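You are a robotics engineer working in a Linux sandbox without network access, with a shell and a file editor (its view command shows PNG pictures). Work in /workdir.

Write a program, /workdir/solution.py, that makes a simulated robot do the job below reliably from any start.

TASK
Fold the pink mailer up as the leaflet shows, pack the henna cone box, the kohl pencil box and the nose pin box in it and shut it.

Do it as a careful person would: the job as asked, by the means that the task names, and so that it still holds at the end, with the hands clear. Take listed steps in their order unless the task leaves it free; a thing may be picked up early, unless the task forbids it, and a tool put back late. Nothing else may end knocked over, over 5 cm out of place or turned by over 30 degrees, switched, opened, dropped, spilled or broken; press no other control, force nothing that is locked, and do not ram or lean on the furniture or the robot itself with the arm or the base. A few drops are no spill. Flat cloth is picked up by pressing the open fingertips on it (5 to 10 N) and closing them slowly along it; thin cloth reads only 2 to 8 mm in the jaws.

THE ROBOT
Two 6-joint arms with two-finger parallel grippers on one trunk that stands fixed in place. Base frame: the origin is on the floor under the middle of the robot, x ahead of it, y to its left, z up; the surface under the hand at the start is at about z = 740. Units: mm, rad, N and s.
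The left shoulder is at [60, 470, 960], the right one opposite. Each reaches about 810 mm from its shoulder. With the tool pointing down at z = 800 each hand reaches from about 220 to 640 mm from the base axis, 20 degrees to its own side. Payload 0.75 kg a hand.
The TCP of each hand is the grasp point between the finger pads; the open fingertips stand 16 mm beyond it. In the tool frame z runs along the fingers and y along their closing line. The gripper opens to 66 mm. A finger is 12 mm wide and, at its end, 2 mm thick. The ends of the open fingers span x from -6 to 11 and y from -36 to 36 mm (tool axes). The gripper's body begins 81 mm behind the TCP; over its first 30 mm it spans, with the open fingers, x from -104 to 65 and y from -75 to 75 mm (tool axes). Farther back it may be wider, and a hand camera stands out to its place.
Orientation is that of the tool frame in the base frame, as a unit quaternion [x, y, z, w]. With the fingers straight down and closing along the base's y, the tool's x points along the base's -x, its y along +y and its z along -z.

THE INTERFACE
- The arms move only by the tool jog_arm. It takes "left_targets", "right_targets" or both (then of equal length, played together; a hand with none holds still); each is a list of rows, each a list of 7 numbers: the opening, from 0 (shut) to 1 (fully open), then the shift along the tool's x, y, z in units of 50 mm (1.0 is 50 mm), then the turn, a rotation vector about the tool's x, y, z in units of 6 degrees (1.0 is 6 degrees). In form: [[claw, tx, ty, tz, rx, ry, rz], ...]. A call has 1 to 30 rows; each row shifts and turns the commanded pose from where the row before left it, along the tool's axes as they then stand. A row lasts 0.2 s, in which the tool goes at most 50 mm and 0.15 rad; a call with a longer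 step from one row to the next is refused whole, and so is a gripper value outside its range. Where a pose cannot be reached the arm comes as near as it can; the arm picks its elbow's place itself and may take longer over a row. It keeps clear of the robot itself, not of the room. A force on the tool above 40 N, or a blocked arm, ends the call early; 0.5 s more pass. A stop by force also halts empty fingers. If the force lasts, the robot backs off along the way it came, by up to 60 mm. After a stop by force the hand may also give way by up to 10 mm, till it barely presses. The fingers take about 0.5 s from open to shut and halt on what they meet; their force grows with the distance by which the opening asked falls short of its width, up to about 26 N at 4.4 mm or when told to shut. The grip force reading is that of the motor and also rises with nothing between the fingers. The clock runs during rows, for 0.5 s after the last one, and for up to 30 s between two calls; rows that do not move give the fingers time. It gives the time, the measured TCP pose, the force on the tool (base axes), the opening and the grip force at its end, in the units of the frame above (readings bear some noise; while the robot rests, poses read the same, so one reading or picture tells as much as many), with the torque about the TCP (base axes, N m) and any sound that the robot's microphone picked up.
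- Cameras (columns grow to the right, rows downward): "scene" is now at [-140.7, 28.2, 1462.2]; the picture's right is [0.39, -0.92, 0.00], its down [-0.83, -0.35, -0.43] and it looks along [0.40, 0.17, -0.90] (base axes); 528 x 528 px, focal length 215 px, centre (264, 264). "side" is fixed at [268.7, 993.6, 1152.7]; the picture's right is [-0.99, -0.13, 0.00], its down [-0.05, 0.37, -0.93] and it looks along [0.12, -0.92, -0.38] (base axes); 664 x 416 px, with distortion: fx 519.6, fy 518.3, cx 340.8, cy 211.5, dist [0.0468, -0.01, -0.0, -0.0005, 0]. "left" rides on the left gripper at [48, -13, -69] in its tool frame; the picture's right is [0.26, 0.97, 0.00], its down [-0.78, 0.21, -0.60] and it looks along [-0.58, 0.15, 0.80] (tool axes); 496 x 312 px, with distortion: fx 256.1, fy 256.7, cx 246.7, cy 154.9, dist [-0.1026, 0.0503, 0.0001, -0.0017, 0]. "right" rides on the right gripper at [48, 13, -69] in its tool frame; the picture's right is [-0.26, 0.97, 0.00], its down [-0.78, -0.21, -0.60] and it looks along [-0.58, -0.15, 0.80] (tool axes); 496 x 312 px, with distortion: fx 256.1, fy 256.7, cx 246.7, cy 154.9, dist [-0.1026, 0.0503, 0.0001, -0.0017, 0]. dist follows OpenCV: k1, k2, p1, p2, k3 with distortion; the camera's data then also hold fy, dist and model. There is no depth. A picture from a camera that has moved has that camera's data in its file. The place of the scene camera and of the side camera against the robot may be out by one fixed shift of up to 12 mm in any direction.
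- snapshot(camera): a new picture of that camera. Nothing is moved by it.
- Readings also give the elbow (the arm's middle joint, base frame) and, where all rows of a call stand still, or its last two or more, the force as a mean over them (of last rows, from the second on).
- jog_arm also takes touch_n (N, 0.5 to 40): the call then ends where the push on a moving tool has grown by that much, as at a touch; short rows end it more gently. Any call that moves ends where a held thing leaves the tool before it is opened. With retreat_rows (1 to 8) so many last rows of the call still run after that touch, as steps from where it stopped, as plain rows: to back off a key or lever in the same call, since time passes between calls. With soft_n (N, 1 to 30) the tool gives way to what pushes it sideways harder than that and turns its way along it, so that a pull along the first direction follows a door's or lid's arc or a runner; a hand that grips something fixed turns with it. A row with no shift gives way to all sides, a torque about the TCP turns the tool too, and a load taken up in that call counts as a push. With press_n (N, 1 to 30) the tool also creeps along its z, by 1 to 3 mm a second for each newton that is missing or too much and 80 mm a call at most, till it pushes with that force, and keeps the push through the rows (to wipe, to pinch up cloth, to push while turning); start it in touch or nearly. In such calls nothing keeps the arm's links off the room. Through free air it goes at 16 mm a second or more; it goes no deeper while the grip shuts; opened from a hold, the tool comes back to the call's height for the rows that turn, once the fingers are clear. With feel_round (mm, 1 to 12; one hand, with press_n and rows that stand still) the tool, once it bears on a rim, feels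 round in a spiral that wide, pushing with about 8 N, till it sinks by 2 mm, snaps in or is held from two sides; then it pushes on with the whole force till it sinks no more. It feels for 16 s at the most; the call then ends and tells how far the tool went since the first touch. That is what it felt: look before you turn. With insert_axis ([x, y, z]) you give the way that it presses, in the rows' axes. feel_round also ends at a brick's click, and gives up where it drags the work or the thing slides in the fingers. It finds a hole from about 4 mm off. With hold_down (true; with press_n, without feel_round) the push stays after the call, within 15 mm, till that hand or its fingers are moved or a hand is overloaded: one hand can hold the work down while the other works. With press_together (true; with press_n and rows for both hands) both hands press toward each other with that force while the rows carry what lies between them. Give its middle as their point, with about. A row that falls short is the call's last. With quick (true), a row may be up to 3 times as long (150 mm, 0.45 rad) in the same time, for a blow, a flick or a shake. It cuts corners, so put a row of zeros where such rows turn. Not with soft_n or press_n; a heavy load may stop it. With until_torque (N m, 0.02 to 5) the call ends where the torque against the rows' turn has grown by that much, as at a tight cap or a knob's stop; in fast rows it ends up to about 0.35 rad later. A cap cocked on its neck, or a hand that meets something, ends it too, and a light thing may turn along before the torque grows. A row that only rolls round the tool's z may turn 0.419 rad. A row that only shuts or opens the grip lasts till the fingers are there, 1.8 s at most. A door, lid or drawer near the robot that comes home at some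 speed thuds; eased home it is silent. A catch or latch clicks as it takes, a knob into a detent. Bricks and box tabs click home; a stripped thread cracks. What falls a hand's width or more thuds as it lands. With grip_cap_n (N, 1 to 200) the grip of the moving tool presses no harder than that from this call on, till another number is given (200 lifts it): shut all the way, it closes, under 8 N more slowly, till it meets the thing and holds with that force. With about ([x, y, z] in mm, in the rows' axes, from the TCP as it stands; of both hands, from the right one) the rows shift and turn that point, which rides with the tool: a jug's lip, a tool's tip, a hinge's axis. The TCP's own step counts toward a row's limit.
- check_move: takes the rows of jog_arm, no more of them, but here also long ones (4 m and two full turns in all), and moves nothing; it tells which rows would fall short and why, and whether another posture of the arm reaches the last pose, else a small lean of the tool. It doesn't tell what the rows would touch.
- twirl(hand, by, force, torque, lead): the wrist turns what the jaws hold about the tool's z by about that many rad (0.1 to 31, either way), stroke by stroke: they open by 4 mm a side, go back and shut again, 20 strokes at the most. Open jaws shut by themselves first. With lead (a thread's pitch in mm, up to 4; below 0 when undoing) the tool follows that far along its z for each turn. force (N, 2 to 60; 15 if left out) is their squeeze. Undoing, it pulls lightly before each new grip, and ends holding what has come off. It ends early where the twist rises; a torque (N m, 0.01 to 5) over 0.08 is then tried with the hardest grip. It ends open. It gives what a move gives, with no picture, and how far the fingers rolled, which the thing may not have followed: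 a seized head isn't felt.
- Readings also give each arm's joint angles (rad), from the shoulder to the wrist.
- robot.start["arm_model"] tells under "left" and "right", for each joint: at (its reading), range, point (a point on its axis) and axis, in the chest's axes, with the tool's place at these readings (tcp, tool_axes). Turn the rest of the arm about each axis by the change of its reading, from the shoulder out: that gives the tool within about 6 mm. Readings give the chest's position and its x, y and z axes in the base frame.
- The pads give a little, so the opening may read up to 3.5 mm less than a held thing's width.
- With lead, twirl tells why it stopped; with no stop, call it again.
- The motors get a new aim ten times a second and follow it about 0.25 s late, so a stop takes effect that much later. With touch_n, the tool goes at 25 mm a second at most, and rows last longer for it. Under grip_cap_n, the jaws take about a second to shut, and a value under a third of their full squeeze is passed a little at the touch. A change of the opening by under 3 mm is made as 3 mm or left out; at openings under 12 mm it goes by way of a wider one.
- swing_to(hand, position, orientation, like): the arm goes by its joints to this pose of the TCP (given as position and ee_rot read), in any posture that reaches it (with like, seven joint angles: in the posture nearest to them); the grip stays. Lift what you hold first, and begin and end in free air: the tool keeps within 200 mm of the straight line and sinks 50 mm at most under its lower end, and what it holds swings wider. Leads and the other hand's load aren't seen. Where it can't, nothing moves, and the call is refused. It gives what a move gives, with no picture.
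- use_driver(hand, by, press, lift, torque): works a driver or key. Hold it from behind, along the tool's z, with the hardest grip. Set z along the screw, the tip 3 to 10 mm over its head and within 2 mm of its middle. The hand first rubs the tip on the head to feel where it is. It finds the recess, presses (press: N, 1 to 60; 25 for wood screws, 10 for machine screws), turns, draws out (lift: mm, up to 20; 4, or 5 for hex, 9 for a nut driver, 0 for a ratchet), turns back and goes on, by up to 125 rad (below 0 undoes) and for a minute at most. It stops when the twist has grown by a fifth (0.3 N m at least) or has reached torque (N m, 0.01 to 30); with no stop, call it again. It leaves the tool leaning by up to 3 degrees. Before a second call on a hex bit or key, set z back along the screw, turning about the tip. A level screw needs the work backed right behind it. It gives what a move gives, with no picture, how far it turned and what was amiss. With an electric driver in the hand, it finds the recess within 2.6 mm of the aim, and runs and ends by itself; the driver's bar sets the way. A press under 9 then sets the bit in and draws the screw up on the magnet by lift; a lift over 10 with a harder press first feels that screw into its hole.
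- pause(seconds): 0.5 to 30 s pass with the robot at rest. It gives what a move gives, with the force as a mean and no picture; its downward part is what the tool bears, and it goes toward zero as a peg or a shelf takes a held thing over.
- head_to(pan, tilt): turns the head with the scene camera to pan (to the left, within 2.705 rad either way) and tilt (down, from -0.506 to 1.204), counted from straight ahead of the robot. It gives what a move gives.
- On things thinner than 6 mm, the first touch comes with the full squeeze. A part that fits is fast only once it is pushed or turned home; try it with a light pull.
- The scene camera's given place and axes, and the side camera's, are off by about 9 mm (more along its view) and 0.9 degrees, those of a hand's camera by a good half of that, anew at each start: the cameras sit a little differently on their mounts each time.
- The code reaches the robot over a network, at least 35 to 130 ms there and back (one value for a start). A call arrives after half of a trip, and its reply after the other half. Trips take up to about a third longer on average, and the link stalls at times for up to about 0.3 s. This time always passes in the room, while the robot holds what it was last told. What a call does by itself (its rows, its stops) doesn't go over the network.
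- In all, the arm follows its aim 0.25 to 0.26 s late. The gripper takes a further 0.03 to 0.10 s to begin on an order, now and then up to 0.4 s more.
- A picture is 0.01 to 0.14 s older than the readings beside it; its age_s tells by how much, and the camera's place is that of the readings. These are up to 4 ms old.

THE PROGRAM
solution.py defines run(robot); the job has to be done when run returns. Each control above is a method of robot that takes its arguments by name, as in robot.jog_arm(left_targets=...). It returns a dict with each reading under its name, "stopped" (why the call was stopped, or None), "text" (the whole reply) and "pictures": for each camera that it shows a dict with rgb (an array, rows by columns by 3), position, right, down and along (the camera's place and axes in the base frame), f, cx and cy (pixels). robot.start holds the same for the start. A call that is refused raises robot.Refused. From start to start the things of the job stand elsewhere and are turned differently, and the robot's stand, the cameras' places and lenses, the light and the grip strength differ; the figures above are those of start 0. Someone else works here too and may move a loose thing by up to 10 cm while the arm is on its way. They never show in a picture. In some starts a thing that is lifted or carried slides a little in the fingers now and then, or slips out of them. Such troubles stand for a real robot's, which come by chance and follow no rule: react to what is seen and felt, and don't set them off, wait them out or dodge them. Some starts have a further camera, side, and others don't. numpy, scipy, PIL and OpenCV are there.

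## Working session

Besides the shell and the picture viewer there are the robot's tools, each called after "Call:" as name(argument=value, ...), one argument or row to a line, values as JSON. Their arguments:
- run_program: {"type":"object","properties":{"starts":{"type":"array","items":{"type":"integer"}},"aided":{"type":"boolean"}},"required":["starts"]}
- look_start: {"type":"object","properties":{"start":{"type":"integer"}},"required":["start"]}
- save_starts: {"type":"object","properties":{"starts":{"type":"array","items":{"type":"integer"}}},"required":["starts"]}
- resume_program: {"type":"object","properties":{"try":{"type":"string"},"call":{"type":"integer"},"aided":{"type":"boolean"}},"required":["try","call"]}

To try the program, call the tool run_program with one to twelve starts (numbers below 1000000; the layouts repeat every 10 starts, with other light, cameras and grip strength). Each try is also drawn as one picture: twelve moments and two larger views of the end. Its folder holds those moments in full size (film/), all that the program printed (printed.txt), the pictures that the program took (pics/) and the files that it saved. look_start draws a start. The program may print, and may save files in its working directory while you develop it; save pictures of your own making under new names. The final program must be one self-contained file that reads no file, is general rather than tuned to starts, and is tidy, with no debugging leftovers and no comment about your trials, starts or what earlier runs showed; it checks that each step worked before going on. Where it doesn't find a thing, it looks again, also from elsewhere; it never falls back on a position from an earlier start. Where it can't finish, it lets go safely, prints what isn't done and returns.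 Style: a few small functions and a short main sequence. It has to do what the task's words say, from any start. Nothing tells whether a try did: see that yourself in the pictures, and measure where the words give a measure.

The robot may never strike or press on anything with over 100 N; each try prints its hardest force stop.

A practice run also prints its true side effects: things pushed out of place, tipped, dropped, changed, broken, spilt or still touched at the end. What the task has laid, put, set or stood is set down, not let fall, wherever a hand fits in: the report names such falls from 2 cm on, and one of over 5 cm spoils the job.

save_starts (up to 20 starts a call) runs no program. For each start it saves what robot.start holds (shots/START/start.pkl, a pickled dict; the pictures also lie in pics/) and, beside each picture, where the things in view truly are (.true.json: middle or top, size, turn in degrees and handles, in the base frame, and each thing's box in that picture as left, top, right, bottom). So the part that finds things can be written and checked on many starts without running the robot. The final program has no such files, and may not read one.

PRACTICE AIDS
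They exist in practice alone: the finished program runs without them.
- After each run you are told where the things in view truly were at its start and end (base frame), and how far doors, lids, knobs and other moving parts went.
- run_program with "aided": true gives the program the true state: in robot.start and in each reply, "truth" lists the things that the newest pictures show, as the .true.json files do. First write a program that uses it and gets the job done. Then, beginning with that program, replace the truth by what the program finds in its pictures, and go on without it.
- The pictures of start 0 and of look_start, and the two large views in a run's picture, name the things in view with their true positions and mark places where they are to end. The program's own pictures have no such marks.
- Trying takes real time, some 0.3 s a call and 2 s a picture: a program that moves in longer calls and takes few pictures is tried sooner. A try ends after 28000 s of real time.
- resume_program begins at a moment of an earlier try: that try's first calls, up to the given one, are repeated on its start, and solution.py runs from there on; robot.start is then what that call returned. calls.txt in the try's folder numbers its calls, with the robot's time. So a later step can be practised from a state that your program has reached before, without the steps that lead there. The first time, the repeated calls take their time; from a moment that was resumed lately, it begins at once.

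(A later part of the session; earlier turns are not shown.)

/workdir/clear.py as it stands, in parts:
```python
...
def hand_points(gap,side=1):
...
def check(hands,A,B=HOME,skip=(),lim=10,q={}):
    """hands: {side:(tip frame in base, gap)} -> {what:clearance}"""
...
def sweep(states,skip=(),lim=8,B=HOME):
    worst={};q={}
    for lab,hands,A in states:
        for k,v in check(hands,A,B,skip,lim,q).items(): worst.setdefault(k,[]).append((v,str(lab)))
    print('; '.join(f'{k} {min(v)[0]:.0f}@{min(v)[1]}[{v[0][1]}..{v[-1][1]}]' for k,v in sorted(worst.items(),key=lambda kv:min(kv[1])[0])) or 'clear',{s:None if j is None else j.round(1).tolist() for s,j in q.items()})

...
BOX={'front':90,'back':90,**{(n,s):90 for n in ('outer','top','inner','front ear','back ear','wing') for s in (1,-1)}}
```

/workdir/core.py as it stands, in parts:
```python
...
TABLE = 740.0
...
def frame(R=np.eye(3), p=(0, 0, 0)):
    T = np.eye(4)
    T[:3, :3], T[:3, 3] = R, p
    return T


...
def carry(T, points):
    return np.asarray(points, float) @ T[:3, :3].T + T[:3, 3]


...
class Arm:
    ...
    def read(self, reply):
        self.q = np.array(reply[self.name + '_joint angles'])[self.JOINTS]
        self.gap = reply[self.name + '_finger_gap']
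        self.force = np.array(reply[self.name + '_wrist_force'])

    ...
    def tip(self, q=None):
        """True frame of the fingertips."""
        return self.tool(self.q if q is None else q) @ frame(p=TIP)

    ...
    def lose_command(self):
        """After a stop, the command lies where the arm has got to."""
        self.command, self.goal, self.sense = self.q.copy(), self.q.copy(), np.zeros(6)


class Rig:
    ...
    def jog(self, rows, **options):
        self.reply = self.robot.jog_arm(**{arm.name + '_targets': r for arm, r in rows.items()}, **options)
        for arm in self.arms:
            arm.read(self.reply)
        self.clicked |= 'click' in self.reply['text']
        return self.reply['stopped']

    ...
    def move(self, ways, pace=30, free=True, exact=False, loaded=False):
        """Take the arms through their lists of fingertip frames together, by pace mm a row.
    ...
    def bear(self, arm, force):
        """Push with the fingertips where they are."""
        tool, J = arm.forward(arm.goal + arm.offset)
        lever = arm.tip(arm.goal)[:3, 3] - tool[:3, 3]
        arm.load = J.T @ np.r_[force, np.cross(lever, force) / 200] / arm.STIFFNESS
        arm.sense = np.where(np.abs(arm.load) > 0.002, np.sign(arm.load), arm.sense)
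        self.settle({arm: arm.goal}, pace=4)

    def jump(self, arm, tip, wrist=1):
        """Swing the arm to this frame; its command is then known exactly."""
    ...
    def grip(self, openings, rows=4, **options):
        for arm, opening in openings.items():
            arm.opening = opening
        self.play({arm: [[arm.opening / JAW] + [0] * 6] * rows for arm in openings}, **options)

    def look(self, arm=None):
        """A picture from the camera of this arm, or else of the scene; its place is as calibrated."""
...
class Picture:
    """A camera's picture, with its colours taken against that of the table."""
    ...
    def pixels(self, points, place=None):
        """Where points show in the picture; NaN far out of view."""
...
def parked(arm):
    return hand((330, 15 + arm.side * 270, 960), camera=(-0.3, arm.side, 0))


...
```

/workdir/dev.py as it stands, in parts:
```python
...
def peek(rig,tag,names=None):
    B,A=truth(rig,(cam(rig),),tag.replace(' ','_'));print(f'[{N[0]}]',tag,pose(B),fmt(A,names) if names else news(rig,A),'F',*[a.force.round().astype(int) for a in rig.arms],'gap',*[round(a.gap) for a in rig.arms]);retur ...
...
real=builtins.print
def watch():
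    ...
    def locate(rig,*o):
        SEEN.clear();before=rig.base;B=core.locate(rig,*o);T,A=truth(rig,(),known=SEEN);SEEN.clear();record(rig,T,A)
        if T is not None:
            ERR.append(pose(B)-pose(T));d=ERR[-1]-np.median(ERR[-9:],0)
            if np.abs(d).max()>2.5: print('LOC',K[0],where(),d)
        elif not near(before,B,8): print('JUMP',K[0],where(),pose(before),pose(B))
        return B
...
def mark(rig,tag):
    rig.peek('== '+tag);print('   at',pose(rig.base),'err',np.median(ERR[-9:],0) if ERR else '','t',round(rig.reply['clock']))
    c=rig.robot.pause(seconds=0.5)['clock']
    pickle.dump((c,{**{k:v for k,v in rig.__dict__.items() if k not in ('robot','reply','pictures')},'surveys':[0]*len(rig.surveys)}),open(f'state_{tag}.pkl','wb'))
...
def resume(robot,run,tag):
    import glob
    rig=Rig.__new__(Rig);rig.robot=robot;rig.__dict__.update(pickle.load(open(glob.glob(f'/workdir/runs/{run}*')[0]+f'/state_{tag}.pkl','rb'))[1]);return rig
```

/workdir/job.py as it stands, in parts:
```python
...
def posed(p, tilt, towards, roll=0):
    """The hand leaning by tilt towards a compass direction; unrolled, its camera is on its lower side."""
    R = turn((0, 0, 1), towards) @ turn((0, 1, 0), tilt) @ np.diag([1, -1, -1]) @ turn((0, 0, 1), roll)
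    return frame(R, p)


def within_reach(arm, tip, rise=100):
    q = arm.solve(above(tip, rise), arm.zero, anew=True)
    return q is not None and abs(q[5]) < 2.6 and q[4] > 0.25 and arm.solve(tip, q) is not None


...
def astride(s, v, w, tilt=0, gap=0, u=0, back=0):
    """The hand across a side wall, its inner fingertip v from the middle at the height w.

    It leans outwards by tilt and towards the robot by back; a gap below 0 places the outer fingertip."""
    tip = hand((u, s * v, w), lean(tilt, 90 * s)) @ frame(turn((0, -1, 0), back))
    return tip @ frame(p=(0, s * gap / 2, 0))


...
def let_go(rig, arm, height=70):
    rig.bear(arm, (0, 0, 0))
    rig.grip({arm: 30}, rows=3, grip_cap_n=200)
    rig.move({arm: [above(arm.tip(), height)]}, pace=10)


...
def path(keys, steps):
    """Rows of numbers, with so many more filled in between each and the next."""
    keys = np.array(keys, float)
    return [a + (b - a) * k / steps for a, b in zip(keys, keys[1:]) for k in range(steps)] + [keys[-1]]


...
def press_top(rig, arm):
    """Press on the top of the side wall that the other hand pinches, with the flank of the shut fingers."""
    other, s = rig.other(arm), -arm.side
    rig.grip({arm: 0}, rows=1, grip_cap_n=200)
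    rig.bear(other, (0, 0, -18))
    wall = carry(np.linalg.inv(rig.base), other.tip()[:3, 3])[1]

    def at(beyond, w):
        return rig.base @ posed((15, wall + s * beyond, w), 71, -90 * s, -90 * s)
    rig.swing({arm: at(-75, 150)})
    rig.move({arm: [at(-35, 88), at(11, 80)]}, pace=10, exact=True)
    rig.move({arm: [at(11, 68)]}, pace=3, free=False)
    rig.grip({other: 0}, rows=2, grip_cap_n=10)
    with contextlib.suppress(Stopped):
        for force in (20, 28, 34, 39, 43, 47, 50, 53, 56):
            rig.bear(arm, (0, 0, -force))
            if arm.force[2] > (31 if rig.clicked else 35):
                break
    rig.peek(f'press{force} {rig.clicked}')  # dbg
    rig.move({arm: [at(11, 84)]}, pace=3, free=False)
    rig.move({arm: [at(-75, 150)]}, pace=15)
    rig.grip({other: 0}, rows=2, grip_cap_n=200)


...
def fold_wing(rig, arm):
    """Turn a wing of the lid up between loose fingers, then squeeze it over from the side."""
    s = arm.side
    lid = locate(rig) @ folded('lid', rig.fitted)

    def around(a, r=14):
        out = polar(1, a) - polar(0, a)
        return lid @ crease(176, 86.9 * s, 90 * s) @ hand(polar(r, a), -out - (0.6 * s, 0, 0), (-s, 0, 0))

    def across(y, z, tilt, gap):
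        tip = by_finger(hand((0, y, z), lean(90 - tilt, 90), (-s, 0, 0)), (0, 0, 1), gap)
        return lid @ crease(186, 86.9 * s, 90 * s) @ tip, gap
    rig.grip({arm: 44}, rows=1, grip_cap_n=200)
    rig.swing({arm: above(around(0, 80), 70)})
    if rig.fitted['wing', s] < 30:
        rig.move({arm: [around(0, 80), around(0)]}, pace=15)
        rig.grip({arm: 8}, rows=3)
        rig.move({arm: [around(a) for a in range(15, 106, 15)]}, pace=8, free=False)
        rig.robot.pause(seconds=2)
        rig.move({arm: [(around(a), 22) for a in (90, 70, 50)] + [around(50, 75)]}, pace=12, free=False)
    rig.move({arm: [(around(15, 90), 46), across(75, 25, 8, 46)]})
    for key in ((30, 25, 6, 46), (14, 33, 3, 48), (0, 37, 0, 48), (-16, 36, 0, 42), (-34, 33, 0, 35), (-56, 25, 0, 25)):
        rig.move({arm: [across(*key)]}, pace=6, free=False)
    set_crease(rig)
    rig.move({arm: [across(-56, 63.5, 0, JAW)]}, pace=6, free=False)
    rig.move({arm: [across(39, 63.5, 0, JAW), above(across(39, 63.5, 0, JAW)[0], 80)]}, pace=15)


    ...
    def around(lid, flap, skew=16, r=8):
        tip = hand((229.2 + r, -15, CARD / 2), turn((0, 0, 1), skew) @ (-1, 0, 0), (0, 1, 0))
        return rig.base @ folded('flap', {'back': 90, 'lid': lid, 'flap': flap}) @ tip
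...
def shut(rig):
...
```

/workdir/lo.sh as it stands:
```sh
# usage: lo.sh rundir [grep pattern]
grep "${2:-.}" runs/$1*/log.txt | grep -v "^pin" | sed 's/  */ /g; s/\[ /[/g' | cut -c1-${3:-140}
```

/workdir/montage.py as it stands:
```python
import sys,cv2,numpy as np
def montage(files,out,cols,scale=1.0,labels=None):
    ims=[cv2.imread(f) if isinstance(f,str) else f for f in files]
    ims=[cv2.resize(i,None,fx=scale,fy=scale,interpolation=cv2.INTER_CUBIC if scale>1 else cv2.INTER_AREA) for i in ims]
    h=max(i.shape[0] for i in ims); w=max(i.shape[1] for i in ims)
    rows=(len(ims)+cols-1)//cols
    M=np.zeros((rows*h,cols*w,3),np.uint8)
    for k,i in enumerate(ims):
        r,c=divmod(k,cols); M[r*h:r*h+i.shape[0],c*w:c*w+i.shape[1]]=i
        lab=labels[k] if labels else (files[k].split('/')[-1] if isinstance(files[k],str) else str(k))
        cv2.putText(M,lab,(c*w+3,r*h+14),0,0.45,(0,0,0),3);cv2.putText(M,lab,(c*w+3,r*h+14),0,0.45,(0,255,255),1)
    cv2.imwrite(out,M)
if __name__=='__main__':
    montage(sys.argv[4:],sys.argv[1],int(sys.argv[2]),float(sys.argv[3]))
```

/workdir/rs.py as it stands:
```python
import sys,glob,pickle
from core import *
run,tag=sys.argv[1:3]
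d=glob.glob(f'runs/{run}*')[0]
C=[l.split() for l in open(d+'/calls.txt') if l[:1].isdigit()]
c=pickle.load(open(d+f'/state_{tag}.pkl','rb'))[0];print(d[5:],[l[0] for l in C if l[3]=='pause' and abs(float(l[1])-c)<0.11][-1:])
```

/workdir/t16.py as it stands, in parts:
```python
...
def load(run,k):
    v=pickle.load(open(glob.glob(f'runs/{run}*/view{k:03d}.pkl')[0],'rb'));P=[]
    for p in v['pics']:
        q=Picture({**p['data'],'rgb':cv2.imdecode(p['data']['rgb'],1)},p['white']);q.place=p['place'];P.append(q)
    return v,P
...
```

```bash
cd /workdir && python - <<'E'
s=open('job.py').read()
def rep(a,b):
    global s
    assert s.count(a)==1,a
    s=s.replace(a,b)
rep("-out - (0.6 * s, 0, 0)","-out - (skew * s, 0, 0)")
rep('''    rig.grip({arm: 44}, rows=1, grip_cap_n=200)
''','''    for skew in (0.6, 0.5, 0.4, 0.3, 0.2, 0.1, 0):
        if all(within_reach(arm, frame(p=(6, 0, 0)) @ around(a), 0) for a in (0, 105)):
            break
    rig.grip({arm: 44}, rows=1, grip_cap_n=200)
''')
open('job.py','w').write(s)
E
python dry.py wing; cat > t17.py <<'E'
from dry import *
for s in (1,-1):
  for tilt,bey,u in ((65,6,15),(71,11,15),(69,11,15),(71,11,22)):
    H=(HOME@astride(s,89,31,0,11,-11,30),9);A={**BOX,'lid':-55,('wing',1):0,('wing',-1):0,('top',s):60,('inner',s):120}
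    if s>0: A.update({('outer',-1):0,('top',-1):0,('inner',-1):0})
    at=lambda b,w:HOME@posed((u,s*(95+b),w),tilt,-90*s,-90*s)
    print(s,tilt,u,end=' ');sweep([((b,w),{-s:(at(b,w),0),s:H},A) for b,w in ((-75,150),(-55,119),(-35,88),(-12,84),(bey,80),(bey,66))],skip=['LR'[s<0]+x for x in('tip','fin','cam')]+['tip','fin+/'+'LR'[s<0],'fin-/'+'LR'[s<0]],lim=14)
E
python t17.py
```

```text
wingL-60
wingL-44
wingR-60 +++:0.75
wingR-44
1 65 15 hands -15@(6, 66)[(-55, 119)..(6, 66)]; Rcam/lid 0@(6, 66)[(6, 80)..(6, 66)] {-1: [0.9, 0.9, 1.3, 1.8, 0.6, 2.5], 1: [1.1, 0.6, 1.9, -0.8, 0.6, 1.7]}
1 71 15 hands -14@(11, 66)[(-55, 119)..(11, 66)]; Rcam/lid 0@(11, 66)[(-35, 88)..(11, 66)]; Rcam/back 6@(11, 66)[(11, 66)..(11, 66)] {-1: [0.9, 1.0, 1.3, 2.0, 0.7, 2.4], 1: [1.1, 0.6, 1.9, -0.8, 0.6, 1.7]}
1 69 15 hands -16@(11, 66)[(-55, 119)..(11, 66)]; Rcam/lid 0@(11, 66)[(-35, 88)..(11, 66)]; Rcam/back 9@(11, 66)[(11, 66)..(11, 66)] {-1: [0.9, 1.0, 1.3, 1.9, 0.7, 2.4], 1: [1.1, 0.6, 1.9, -0.8, 0.6, 1.7]}
1 71 22 hands -14@(11, 66)[(-35, 88)..(11, 66)]; Rcam/lid 0@(11, 66)[(-35, 88)..(11, 66)]; Rcam/back 6@(11, 66)[(11, 66)..(11, 66)] {-1: [0.9, 1.0, 1.3, 1.9, 0.7, 2.4], 1: [1.1, 0.6, 1.9, -0.8, 0.6, 1.7]}
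-1 65 15 hands -15@(6, 66)[(-55, 119)..(6, 66)]; Lcam/lid 0@(6, 66)[(6, 80)..(6, 66)] {1: [0.8, 0.9, 1.5, 1.8, 0.7, 2.4], -1: [1.1, 0.6, 1.7, -0.8, 0.7, 1.7]}
-1 71 15 hands -14@(11, 66)[(-55, 119)..(11, 66)]; Lcam/lid 0@(11, 66)[(-35, 88)..(11, 66)]; Lcam/back 6@(11, 66)[(11, 66)..(11, 66)] {1: [0.8, 0.9, 1.5, 2.0, 0.8, 2.3], -1: [1.1, 0.6, 1.7, -0.8, 0.7, 1.7]}
-1 69 15 hands -16@(11, 66)[(-55, 119)..(11, 66)]; Lcam/lid 0@(11, 66)[(-35, 88)..(11, 66)]; Lcam/back 9@(11, 66)[(11, 66)..(11, 66)] {1: [0.8, 0.9, 1.5, 2.0, 0.7, 2.3], -1: [1.1, 0.6, 1.7, -0.8, 0.7, 1.7]}
-1 71 22 hands -14@(11, 66)[(-35, 88)..(11, 66)]; Lcam/lid 0@(11, 66)[(-35, 88)..(11, 66)]; Lcam/back 6@(11, 66)[(11, 66)..(11, 66)] {1: [0.8, 0.9, 1.4, 2.0, 0.8, 2.3], -1: [1.1, 0.6, 1.7, -0.8, 0.7, 1.7]}
```

```bash
cd /workdir && cat > t17.py <<'E'
from dry import *
s=-1
A={**BOX,'lid':-55,('wing',1):0,('wing',-1):0}
def rep(tilt,bey,u,roll,yaw,hu=-11,back=30):
    H=HOME@astride(s,89,31,0,11,hu,back)
    T=HOME@posed((u,s*(95+bey),66),tilt,-(90-yaw)*s,-(90+roll)*s)
    a={k:carry(H,v) for k,v in hand_points(9,s).items()};b={k:carry(T,v) for k,v in hand_points(0,-s).items()}
    d=sorted((round(cKDTree(a[i]).query(b[j])[0].min()),'hold '+i,j) for i in a for j in b)[:3]
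    c=check({-s:(T,0)},A,skip=('tip','fin'),lim=12,q={})
    print((tilt,bey,u,roll,yaw,hu,back),d,{k:round(v) for k,v in c.items()})
for k in ((65,6,15,0,0),(65,13,15,0,0),(68,13,15,8,0),(68,13,15,-8,0),(68,13,15,10,4),(68,13,15,-10,4),(65,13,22,-10,0),(65,13,22,10,0),(65,13,28,14,0),(65,13,28,-14,0)): rep(*k)
E
python t17.py
```

```text
(65, 6, 15, 0, 0, -11, 30) [(10, 'hold rail', 'd405'), (13, 'hold fin+', 'fin+'), (13, 'hold fin+', 'fin-')] {'Lcam/lid': 0}
(65, 13, 15, 0, 0, -11, 30) [(4, 'hold rail', 'd405'), (11, 'hold fin+', 'fin+'), (11, 'hold fin+', 'fin-')] {'Lcam/lid': 0}
(68, 13, 15, 8, 0, -11, 30) [(9, 'hold fin+', 'fin+'), (10, 'hold rail', 'd405'), (11, 'hold fin+', 'fin-')] {'Lcam/lid': 1}
(68, 13, 15, -8, 0, -11, 30) [(3, 'hold rail', 'd405'), (10, 'hold fin+', 'fin-'), (11, 'hold fin+', 'fin+')] {'Lcam/back': 5, 'Lcam/lid': 0}
(68, 13, 15, 10, 4, -11, 30) [(11, 'hold fin+', 'fin+'), (14, 'hold rail', 'd405'), (15, 'hold fin+', 'fin-')] {'Lrail/back': 2, 'Lrail/lid': 8, 'Lcam/lid': 0, 'Ld405/front': 10}
(68, 13, 15, -10, 4, -11, 30) [(7, 'hold rail', 'd405'), (13, 'hold fin+', 'fin-'), (14, 'hold fin+', 'fin+')] {'Lcam/back': 5, 'Lcam/lid': 0}
(65, 13, 22, -10, 0, -11, 30) [(3, 'hold rail', 'd405'), (12, 'hold d405', 'rail'), (16, 'hold fin+', 'fin-')] {'Lcam/back': 9, 'Lcam/lid': 0}
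(65, 13, 22, 10, 0, -11, 30) [(8, 'hold rail', 'd405'), (13, 'hold d405', 'rail'), (15, 'hold fin+', 'fin+')] {'Lrail/back': 4, 'Lrail/lid': 8, 'Lcam/lid': 2}
(65, 13, 28, 14, 0, -11, 30) [(10, 'hold rail', 'd405'), (14, 'hold d405', 'rail'), (19, 'hold fin+', 'fin+')] {'Lrail/back': 0, 'Lrail/lid': 0, 'Lcam/lid': 2, 'Ld405/front': 9}
(65, 13, 28, -14, 0, -11, 30) [(1, 'hold rail', 'd405'), (13, 'hold d405', 'rail'), (21, 'hold fin+', 'fin-')] {'Lcam/back': 8, 'Lcam/lid': 0}
```

```bash
cd /workdir && tail -13 runs/080_start24/calls.txt | head -7; cat > solution.py <<'E'
import sys; sys.path.insert(0,'/workdir')
import dev, job
from dev import *
from job import *
def show(rig,tag):
    B=rig.peek(tag)
    for a in rig.arms:
        cv2.imwrite(f'h_{tag}_{a.name}.png',rig.look(a).data['rgb'][:,:,::-1])
    real(tag,*[f"{carry(np.linalg.inv(B),a.tip()[:3,3])} z{a.tip()[:3,2].round(2).tolist()} F{a.force}" for a in rig.arms])
def run(robot):
    dev.watch(); rig=resume(robot,'080_start24','left');L,R=rig.arms
    for a in rig.arms: a.read(robot.start);a.lose_command();a.opening=0
    show(rig,'a')
    rig.jog({L:[[0,*L.tip()[2,:3]*3/50,0,0,0]]*10});show(rig,'b')
E
```

```text
664 1073.1 s jog_arm
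665 1074.2 s jog_arm
666 1075.5 s jog_arm
667 1076.4 s jog_arm
668 1076.5 s snapshot
669 1082.8 s jog_arm
670 1084.0 s jog_arm
```

Call:
resume_program(
  try="080_start24",
  call=669,
  aided=true,
)

```text
start 24: the program ran to its end; ended at 1086 s after 7 calls; force stops 0; side effects: eid box right side is still touched; eid box right roll is still touched; eid box right inner is still touched; picture: runs/081_start24/film.png
truly, at the start (base frame, mm): pink mailer middle [342.0, 54.0, 741.0], turned -75.0 degrees; henna cone box middle [564.0, 334.0, 749.0], turned -67.0 degrees; pink mailer inside top [345.0, 55.0, 743.0], turned -75.0 degrees; kohl pencil box middle [605.0, -302.0, 748.0], turned -153.0 degrees; nose pin box middle [474.0, -277.0, 749.0], turned -56.0 degrees; pink mailer right inner wall middle [392.0, -138.0, 741.0], turned to 0.0 degrees (shut 90.0, open 0.0); pink mailer right wall top middle [383.0, -105.0, 741.0], turned to 0.0 degrees (shut 90.0, open 0.0); pink mailer right outer wall middle [374.0, -72.0, 741.0], turned to -0.0 degrees (shut 90.0, open 0.0); pink mailer right front ear middle [288.0, -84.0, 741.0], turned to -0.0 degrees (shut 90.0, open 0.0); pink mailer right back ear middle [456.0, -40.0, 741.0], turned to 0.0 degrees (shut 90.0, open 0.0); pink mailer right lid wing middle [539.0, -8.0, 741.0], turned to 0.0 degrees (shut 90.0, open 0.0); pink mailer left front ear middle [227.0, 149.0, 741.0], turned to -0.0 degrees (shut 90.0, open 0.0); pink mailer front wall middle [257.0, 32.0, 741.0], turned to 0.0 degrees (shut 90.0, open 0.0); pink mailer left outer wall middle [309.0, 180.0, 741.0], turned to -0.0 degrees (shut 90.0, open 0.0); pink mailer left wall top middle [300.0, 214.0, 741.0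], turned to 0.0 degrees (shut 90.0, open 0.0); pink mailer back wall middle [427.0, 76.0, 741.0], turned to -0.0 degrees (shut 90.0, open 0.0)
truly, at the end (base frame, mm): pink mailer middle [347.0, 28.0, 742.0], turned -88.0 degrees; henna cone box middle [564.0, 334.0, 749.0], turned -67.0 degrees; pink mailer inside top [351.0, 29.0, 743.0], turned -88.0 degrees; kohl pencil box middle [605.0, -302.0, 748.0], turned -153.0 degrees; nose pin box middle [474.0, -277.0, 749.0], turned -56.0 degrees; pink mailer right front ear middle [318.0, -68.0, 772.0], turned to 89.5 degrees (shut 90.0, open 0.0); pink mailer right inner wall middle [350.0, -63.0, 774.0], turned to 91.3 degrees (shut 90.0, open 0.0); pink mailer right outer wall middle [350.0, -70.0, 773.0], turned to 89.9 degrees (shut 90.0, open 0.0); pink mailer right wall top middle [350.0, -66.0, 805.0], turned to 89.2 degrees (shut 90.0, open 0.0); pink mailer right back ear middle [382.0, -66.0, 772.0], turned to 89.5 degrees (shut 90.0, open 0.0); pink mailer right lid wing middle [453.0, -78.0, 837.0], turned to 0.8 degrees (shut 90.0, open 0.0); pink mailer back wall middle [403.0, 30.0, 773.0], turned to 89.1 degrees (shut 90.0, open 0.0); pink mailer front wall middle [290.0, 27.0, 773.0], turned to 89.2 degrees (shut 90.0, open 0.0); pink mailer lid middle [449.0, 32.0, 836.0], turned to -53.6 degrees (shut 90.0, open 0.0); pink mailer left wall top middle [343.0, 124.0, 805.0], turned to 84.4 degrees (shut 90.0, open 0.0); pink mailer left inner wall middle [343.0, 120.0, 774.0], turned to 94.9 degrees (shut 90.0, open 0.0)
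truly, parts that move: pink mailer right inner wall turns from 90 (shut) to 0 (open) degrees: 0 at the start, 0 to 139.1 on the way, 91.3 at the end; pink mailer right wall top turns from 90 (shut) to 0 (open) degrees: 0 at the start, -1.6 to 89.2 on the way, 89.2 at the end; pink mailer right outer wall turns from 90 (shut) to 0 (open) degrees: -0 at the start, -0 to 90.5 on the way, 89.9 at the end; pink mailer right front ear turns from 90 (shut) to 0 (open) degrees: -0 at the start, -14.5 to 148.3 on the way, 89.5 at the end; pink mailer right back ear turns from 90 (shut) to 0 (open) degrees: 0 at the start, 0 to 157.6 on the way, 89.5 at the end; pink mailer right lid wing turns from 90 (shut) to 0 (open) degrees: 0 at the start, 0 to 1 on the way, 0.8 at the end; pink mailer left front ear turns from 90 (shut) to 0 (open) degrees: -0 at the start, -15.6 to 142.1 on the way, 89.5 at the end; pink mailer front wall turns from 90 (shut) to 0 (open) degrees: 0 at the start, 0 to 141.9 on the way, 89.2 at the end
a [ 11.4 -94.2  68. ] z[-0.01, -0.89, -0.45] F[  4.2  -9.6 -12.8] [-16.8 -96.6  29.2] z[0.49, 0.03, -0.87] F[-3.7  8.  12.5]
b [ 11.  -94.3  66.4] z[-0.03, -0.88, -0.48] F[ 0.  -3.  -3.7] [-17.  -96.3  28.8] z[0.49, 0.04, -0.87] F[-0.3  1.6  5.1]
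```

```bash
cd /workdir; sh lo.sh 081; python montage.py v/a.png 2 1.2 runs/081*/h_*.png
```

```text
[1] a [350.3 26.1 1.9] Rfe=90 Ri=91 Ro=90 Rt=89 Rbe=90 back=89 front=89 lid=-54 Lt=84 Li=95 F [4 -10 -13] [-4 8 12] gap 0 9
[2] b [346.4 28.2 2.1] F [0 -3 -4] [0 2 5] gap 0 9
```

View /workdir/v/a.png

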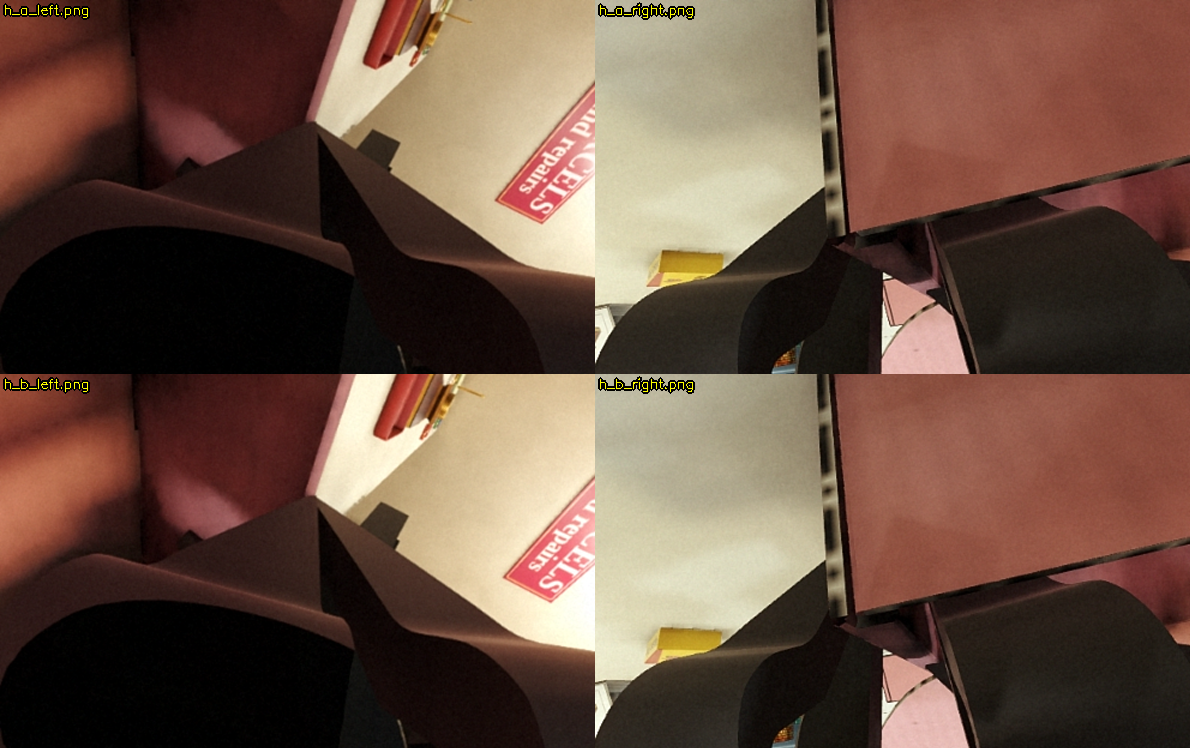

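```bash
cd /workdir && python - <<'E'
s=open('job.py').read()
def rep(a,b):
    global s
    assert s.count(a)==1,a
    s=s.replace(a,b)
rep("w), 71, -90 * s, -90 * s)","w), 68, -90 * s, -96 * s)")
rep("rig.bear(arm, (0, 0, -force))\n            if arm.force","rig.bear(arm, force * np.array([0.13, 0.22 * s, -1]))\n            if arm.force")
rep("    rig.peek(f'press{force} {rig.clicked}')  # dbg","    rig.peek(f'press{force} {rig.clicked}'); print('presser', *[carry(np.linalg.inv(rig.base), a.tip()[:3, 3]) for a in (arm, other)], round(wall, 1))  # dbg")
open('job.py','w').write(s)
E
cat > solution.py <<'E'
import sys; sys.path.insert(0,'/workdir')
import dev, job
from dev import *
from job import *
def run(robot):
    dev.watch(); rig=resume(robot,'080_start24','left');L,R=rig.arms
    for a in rig.arms: a.read(robot.start);a.lose_command();a.opening=0
    rig.angles.update({(n,s):90 for n in ('outer','front ear','back ear') for s in (1,-1)});rig.angles.update({('top',-1):87,('inner',-1):93})
    rig.grip({R:0},grip_cap_n=200);z=L.tip()[2,3]
    for F in ((0,-10,5),(0,0,15),(0,0,25),(0,-15,25),(10,0,25),(-10,0,25),(0,15,10)):
        with contextlib.suppress(Stopped):
            rig.bear(R,(-F[0],-F[1],-F[2]-5));rig.bear(L,F)
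        real(F,L.tip()[2,3]-z,L.force)
        if L.tip()[2,3]>z+10: break
    else: return
    rig.move({L:[frame(p=(0,80,70))@L.tip()]},free=False);let_go(rig,R)
    for a in rig.arms: rig.jump(a,parked(a))
    job.locate(rig);rig.mark('fold_walls')
    for f in (fold_wings,pack,shut): f(rig);rig.mark(f.__name__)
E
```

```text
(no output)
```

Call:
resume_program(
  try="080_start24",
  call=669,
  aided=true,
)

```text
start 24: the program crashed; ended at 1119 s after 16 calls; force stops 1, the hardest at 40 N; side effects: eid box lid is still touched; eid box right side is still touched; eid box right roll is still touched; eid box right inner is still touched; picture: runs/082_start24/film.png
truly, at the start (base frame, mm): pink mailer middle [342.0, 54.0, 741.0], turned -75.0 degrees; henna cone box middle [564.0, 334.0, 749.0], turned -67.0 degrees; pink mailer inside top [345.0, 55.0, 743.0], turned -75.0 degrees; kohl pencil box middle [605.0, -302.0, 748.0], turned -153.0 degrees; nose pin box middle [474.0, -277.0, 749.0], turned -56.0 degrees; pink mailer right inner wall middle [392.0, -138.0, 741.0], turned to 0.0 degrees (shut 90.0, open 0.0); pink mailer right wall top middle [383.0, -105.0, 741.0], turned to 0.0 degrees (shut 90.0, open 0.0); pink mailer right outer wall middle [374.0, -72.0, 741.0], turned to -0.0 degrees (shut 90.0, open 0.0); pink mailer right front ear middle [288.0, -84.0, 741.0], turned to -0.0 degrees (shut 90.0, open 0.0); pink mailer right back ear middle [456.0, -40.0, 741.0], turned to 0.0 degrees (shut 90.0, open 0.0); pink mailer right lid wing middle [539.0, -8.0, 741.0], turned to 0.0 degrees (shut 90.0, open 0.0); pink mailer left front ear middle [227.0, 149.0, 741.0], turned to -0.0 degrees (shut 90.0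, open 0.0); pink mailer front wall middle [257.0, 32.0, 741.0], turned to 0.0 degrees (shut 90.0, open 0.0); pink mailer left outer wall middle [309.0, 180.0, 741.0], turned to -0.0 degrees (shut 90.0, open 0.0); pink mailer left wall top middle [300.0, 214.0, 741.0], turned to 0.0 degrees (shut 90.0, open 0.0); pink mailer back wall middle [427.0, 76.0, 741.0], turned to -0.0 degrees (shut 90.0, open 0.0)
truly, at the end (base frame, mm): pink mailer middle [341.0, 39.0, 751.0], turned -84.0 degrees; henna cone box middle [564.0, 334.0, 749.0], turned -67.0 degrees; pink mailer inside top [344.0, 39.0, 753.0], turned -84.0 degrees; kohl pencil box middle [605.0, -302.0, 748.0], turned -153.0 degrees; nose pin box middle [474.0, -277.0, 749.0], turned -56.0 degrees; pink mailer right front ear middle [314.0, -59.0, 776.0], turned to 89.9 degrees (shut 90.0, open 0.0); pink mailer right outer wall middle [346.0, -59.0, 782.0], turned to 90.4 degrees (shut 90.0, open 0.0); pink mailer right inner wall middle [345.0, -53.0, 783.0], turned to 90.2 degrees (shut 90.0, open 0.0); pink mailer right wall top middle [340.0, -56.0, 813.0], turned to 90.2 degrees (shut 90.0, open 0.0); pink mailer right lid wing middle [444.0, -61.0, 854.0], turned to 0.8 degrees (shut 90.0, open 0.0); pink mailer back wall middle [391.0, 44.0, 792.0], turned to 88.7 degrees (shut 90.0, open 0.0); pink mailer front wall middle [280.0, 32.0, 772.0], turned to 89.4 degrees (shut 90.0, open 0.0); pink mailer lid middle [432.0, 49.0, 853.0], turned to -65.0 degrees (shut 90.0, open 0.0); pink mailer left wall top middle [320.0, 132.0, 813.0], turned to 84.4 degrees (shut 90.0, open 0.0); pink mailer left inner wall middle [326.0, 129.0, 783.0], turned to 94.9 degrees (shut 90.0, open 0.0); pink mailer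 left outer wall middle [325.0, 136.0, 782.0], turned to 89.6 degrees (shut 90.0, open 0.0)
truly, parts that move: pink mailer right inner wall turns from 90 (shut) to 0 (open) degrees: 0 at the start, 0 to 91.4 on the way, 90.2 at the end; pink mailer right wall top turns from 90 (shut) to 0 (open) degrees: 0 at the start, 0 to 90.2 on the way, 90.2 at the end; pink mailer right outer wall turns from 90 (shut) to 0 (open) degrees: -0 at the start, -0 to 90.4 on the way, 90.4 at the end; pink mailer right front ear turns from 90 (shut) to 0 (open) degrees: -0 at the start, -0 to 90 on the way, 89.9 at the end; pink mailer right back ear turns from 90 (shut) to 0 (open) degrees: 0 at the start, 0 to 0 on the way, 0 at the end; pink mailer right lid wing turns from 90 (shut) to 0 (open) degrees: 0 at the start, 0 to 0.8 on the way, 0.8 at the end; pink mailer left front ear turns from 90 (shut) to 0 (open) degrees: -0 at the start, -0 to -0 on the way, -0 at the end; pink mailer front wall turns from 90 (shut) to 0 (open) degrees: 0 at the start, 0 to 89.4 on the way, 89.4 at the end
(0, -10, 5) -1.0776384281602986 [-2.1  3.7  0.1]
(0, 0, 15) 1.0725543874259529 [  0.2  -4.  -19.7]
(0, 0, 25) 1.244738559715529 [ -1.   -0.3 -23.8]
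(0, -15, 25) 2.5135909042959383 [  0.6  17.2 -26.1]
(10, 0, 25) 3.9687067869638213 [-13.9  -1.5 -24.3]
(-10, 0, 25) 10.671736361604758 [ 18.5  -4.2 -16.3]
Traceback (most recent call last):
  File "solution.py", line 16, in run
    rig.move({L:[frame(p=(0,80,70))@L.tip()]},free=False);let_go(rig,R)
    ~~~~~~~~^^^^^^^^^^^^^^^^^^^^^^^^^^^^^^^^^^^^^^^^^^^^^
  File "/workdir/core.py", line 308, in move
    self.play(rows)
    ~~~~~~~~~^^^^^^
  File "/workdir/core.py", line 268, in play
    raise Stopped(f"a move was cut short: {stopped or 'out of reach'}")
core.Stopped: a move was cut short: stopped in row 4 (left hand): the force on the tool passed its limit at 40 N (the readings are from after the stop); the commanded pose is now the measured one
```

```bash
cd /workdir; sh lo.sh 082 | grep -v "^spot"
```

```text
grep: runs/082*/log.txt: No such file or directory
```

```bash
cd /workdir
python rs.py 080_start25 pack; cat > solution.py <<'E'
import sys; sys.path.insert(0,'/workdir')
import dev, job
from dev import *
from job import *
def run(robot):
    dev.watch(); rig=resume(robot,'080_start25','pack')
    shut(rig);rig.mark('shut')
E
```

```text
080_start25 ['894']
```

Call:
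resume_program(
  try="080_start25",
  call=894,
  aided=true,
)

```text
start 25: the program ran to its end; ended at 1762 s after 167 calls; force stops 0; side effects: none; picture: runs/083_start25/film.png
truly, at the start (base frame, mm): pink mailer middle [317.0, 130.0, 741.0], turned -60.0 degrees; henna cone box middle [349.0, 485.0, 749.0], turned 52.0 degrees; pink mailer inside top [321.0, 132.0, 743.0], turned -60.0 degrees; kohl pencil box middle [323.0, -151.0, 748.0], turned 146.0 degrees; nose pin box middle [515.0, -154.0, 749.0], turned -10.0 degrees; pink mailer right front ear middle [302.0, -18.0, 741.0], turned to -0.0 degrees (shut 90.0, open 0.0); pink mailer left lid wing middle [414.0, 312.0, 741.0], turned to 0.0 degrees (shut 90.0, open 0.0); pink mailer right outer wall middle [382.0, 17.0, 741.0], turned to -0.0 degrees (shut 90.0, open 0.0); pink mailer right wall top middle [399.0, -13.0, 741.0], turned to 0.0 degrees (shut 90.0, open 0.0); pink mailer right inner wall middle [416.0, -43.0, 741.0], turned to 0.0 degrees (shut 90.0, open 0.0); pink mailer front wall middle [241.0, 86.0, 741.0], turned to 0.0 degrees (shut 90.0, open 0.0); pink mailer left back ear middle [333.0, 277.0, 741.0], turned to 0.0 degrees (shut 90.0, open 0.0); pink mailer lid middle [468.0, 216.0, 741.0], turned to -0.0 degrees (shut 90.0, open 0.0); pink mailer tuck flap middle [540.0, 258.0, 741.0], turned to -0.0 degrees (shut 90.0, open 0.0); pink mailer right back ear middle [452.0, 69.0, 741.0], turned to 0.0 degrees (shut 90.0, open 0.0); pink mailer back wall middle [394.0, 174.0, 741.0], turned to -0.0 degrees (shut 90.0, open 0.0)
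truly, at the end (base frame, mm): pink mailer middle [365.0, 17.0, 741.0], turned -90.0 degrees; henna cone box middle [364.0, 21.0, 768.0], turned 89.0 degrees; pink mailer inside top [369.0, 17.0, 743.0], turned -90.0 degrees; kohl pencil box middle [364.0, 13.0, 751.0], turned -91.0 degrees; nose pin box middle [365.0, 19.0, 786.0], turned 86.0 degrees; pink mailer left wall top middle [365.0, 112.0, 805.0], turned to 79.5 degrees (shut 90.0, open 0.0); scrap tray middle [373.0, -320.0, 751.0], turned -90.0 degrees; pink mailer right wall top middle [364.0, -79.0, 805.0], turned to 85.9 degrees (shut 90.0, open 0.0); pink mailer left outer wall middle [365.0, 115.0, 773.0], turned to 89.7 degrees (shut 90.0, open 0.0); pink mailer left front ear middle [333.0, 112.0, 772.0], turned to 89.5 degrees (shut 90.0, open 0.0); pink mailer left lid wing middle [366.0, 104.0, 779.0], turned to 89.7 degrees (shut 90.0, open 0.0); pink mailer left inner wall middle [365.0, 108.0, 775.0], turned to 99.8 degrees (shut 90.0, open 0.0); pink mailer right outer wall middle [364.0, -82.0, 773.0], turned to 89.6 degrees (shut 90.0, open 0.0); pink mailer right front ear middle [332.0, -78.0, 772.0], turned to 89.5 degrees (shut 90.0, open 0.0); pink mailer left back ear middle [396.0, 112.0, 771.0], turned to 89.5 degrees (shut 90.0, open 0.0); pink mailer right lid wing middle [365.0, -70.0, 779.0], turned to 91.2 degrees (shut 90.0, open 0.0)
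truly, parts that move: pink mailer right front ear turns from 90 (shut) to 0 (open) degrees: -0 at the start, -14.7 to 142.3 on the way, 89.5 at the end; pink mailer left lid wing turns from 90 (shut) to 0 (open) degrees: 0 at the start, 0 to 155.6 on the way, 89.7 at the end; pink mailer right outer wall turns from 90 (shut) to 0 (open) degrees: -0 at the start, -0 to 90.4 on the way, 89.6 at the end; pink mailer right wall top turns from 90 (shut) to 0 (open) degrees: 0 at the start, 0 to 90.6 on the way, 85.9 at the end; pink mailer right inner wall turns from 90 (shut) to 0 (open) degrees: 0 at the start, -0.9 to 111.4 on the way, 93.4 at the end; pink mailer front wall turns from 90 (shut) to 0 (open) degrees: 0 at the start, 0 to 142 on the way, 89.2 at the end; pink mailer left back ear turns from 90 (shut) to 0 (open) degrees: 0 at the start, -0.1 to 155.7 on the way, 89.5 at the end; pink mailer lid turns from 90 (shut) to 0 (open) degrees: -0 at the start, -96.6 to 91.2 on the way, 91.2 at the end
```

```bash
cd /workdir; sh lo.sh 083 | grep -v "^spot"
```

```text
felt [369.9 22.6] 0.4 seen [363.7 23.7] 0.4
top 93 [-3.3 -93. 71.3] [2.4 0.3 24. ]
top [-2.7 -93.8 70.8] [3.3 0.1 23.9]
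meas 3 lid -15 None
[1] == raise_lid [363. 21. 0.] Lw=90 Rw=91 Lt=80 Rt=86 Lo=90 Lfe=90 Li=100 Lbe=90 Ro=90 Rfe=90 F [4 -2 0] [0 0 -2] gap 0 66
 at [363.3 25.3 -0.1] err [0.7 3.5 0.4] t 1518
felt [365.8 19.7] 1.0 seen [363.6 21.7] 0.7
top 93 [-2.7 -94.3 70.5] [2.8 0.7 27.2]
slip 2
[2] over [364.3 18.1 0.3] flap=112 Ri=93 lid=-42 Rbe=90 back=89 front=90 F [0 2 6] [4 1 26] gap 7 66
top [-2.4 -95.1 69.4] [4.1 0.9 24.6]
meas 6 flap 57 None
[3] == crease_flap [364.4 18. 0.3] F [0 0 -3] [1 0 -3] gap 28 66
 at [364. 21.9 0.2] err [0.5 3.6 0.3] t 1597
felt [371.2 17.3] -0.3 seen [364.8 18.5] -0.3
top 93 [-3. -94.2 70.6] [1.4 -0.9 25.8]
[4] over [365.2 15.7 -0.7] lid=71 F [0 1 3] [1 0 27] gap 0 66
top [-2.9 -94.3 70.4] [0.8 -0.5 26.1]
meas 9 lid 31 None
[5] == lower_lid [364.6 15.7 -0.3] F [5 -3 0] [0 -1 -2] gap 0 66
 at [364. 19.4 -0.1] err [0.2 3.5 0.4] t 1666
felt [370.6 17.9] 0.3 seen [364.2 19.2] 0.2
top 93 [-3.4 -96.1 68.7] [1.9 1.4 29.4]
[6] flap1 [364.6 16.3 -0.3] flap=76 lid=43 F [4 -6 0] [2 1 28] gap 53 66
[7] flap3 [364.6 16.3 -0.3] flap=93 lid=46 F [2 -4 1] [1 1 29] gap 47 66
[8] flap5 [364.5 16.3 -0.3] flap=104 lid=48 F [1 -4 2] [2 1 28] gap 39 66
[9] flap7 [364.6 16.4 -0.4] flap=106 lid=56 F [0 -5 1] [1 2 29] gap 39 66
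[10] flap9 [364.6 16.4 -0.4] flap=106 lid=64 F [-2 -1 3] [2 0 29] gap 40 66
[11] flap11 [364.7 16.4 -0.4] flap=103 lid=72 F [-2 -2 2] [2 2 29] gap 43 66
[12] over [364.6 16.4 -0.4] flap=88 lid=91 F [6 -9 13] [2 1 26] gap 63 66
top [-3.8 -97.4 67. ] [1.5 0.5 23.5]
meas 12 lid 89 None
meas 12 flap 90 None
[13] == tuck_flap [364.6 16.7 -0.3] F [3 -4 0] [0 0 -3] gap 62 66
 at [365.8 19.9 0.1] err [-0.2 3.2 0.4] t 1753
meas 13 lid 88 None
[14] == shut [364.6 16.7 -0.3] F [3 -4 0] [0 0 -3] gap 62 66
 at [365.9 19.9 0.1] err [-0.2 3.3 0.4] t 1753
```

```bash
cd /workdir && python - <<'E'
import cv2,glob,numpy as np,pickle
from montage import montage
F=[sorted(glob.glob(f'runs/083*/s{k:03d}*'))[0] for k in (8,10,11,14)]
ims=[cv2.resize(np.uint8((cv2.imread(f)[110:270,260:514]/255.)**0.7*255),(496,312),interpolation=cv2.INTER_CUBIC) for f in F]
v=pickle.load(open(glob.glob('runs/083*/view013.pkl')[0],'rb'))
ims+=[cv2.imdecode(p['data']['rgb'],1)[:,:,::-1] for p in v['pics'][1:]]
montage(ims,'v/a.png',3,0.9)
E
```

```text
(no output)
```

View /workdir/v/a.png

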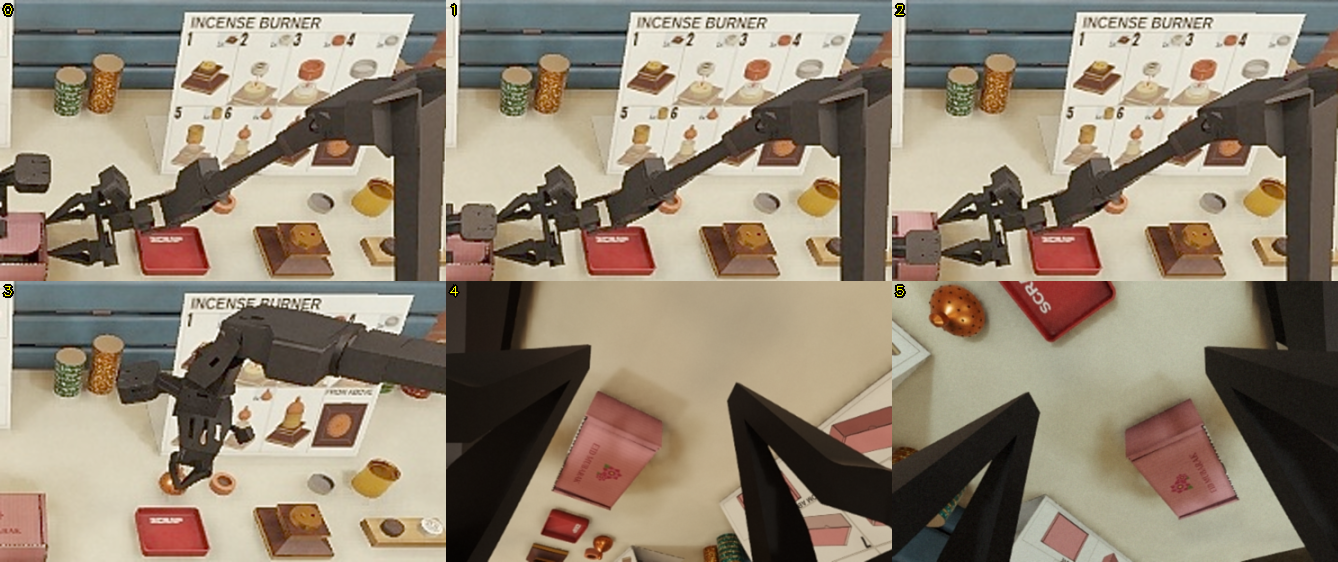

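```bash
cd /workdir
python - <<'E'
import json,glob
for s in range(10):
    T={}
    for f in glob.glob(f'shots/{s}/pics/*.true.json'):
        d=json.load(open(f));d=d if isinstance(d,list) else d.get('things',d)
        for t in d: T[t['name']]=t
    print(s,*[f"{n.split()[-1]}{[round(x) for x in t['centre'][:2]]}h{t['size'][2]:.0f}" for n,t in T.items() if 'pink' not in n and 'centre' in t and 'size' in t and abs(t['centre'][1])<480 and t['centre'][0]<560 and not n.endswith(' box')])
E
```

```text
0
1
2
3
4
5
6
7
8
9
```

```bash
cd /workdir && python - <<'E'
import json,glob,pickle,cv2,numpy as np
from core import *
from montage import montage
ims=[]
for s in range(10):
    st=pickle.load(open(f'shots/{s}/start.pkl','rb'));p=Picture(st['pictures']['scene'])
    X,Y=np.meshgrid(np.arange(700,180,-2.),np.arange(-130,-650,-2.),indexing='ij')
    at=p.pixels(np.stack([X,Y,0*X+TABLE],-1)).astype(np.float32)
    im=cv2.remap(p.data['rgb'][:,:,::-1].copy(),at[...,0]-.5,at[...,1]-.5,cv2.INTER_CUBIC)
    for y in (-250,-350,-450): cv2.line(im,((-130-y)//2,120),((-130-y)//2,210),(255,0,0),1)
    ims.append(im)
montage(ims,'v/a.png',5,1)
E
```

```text
(no output)
```

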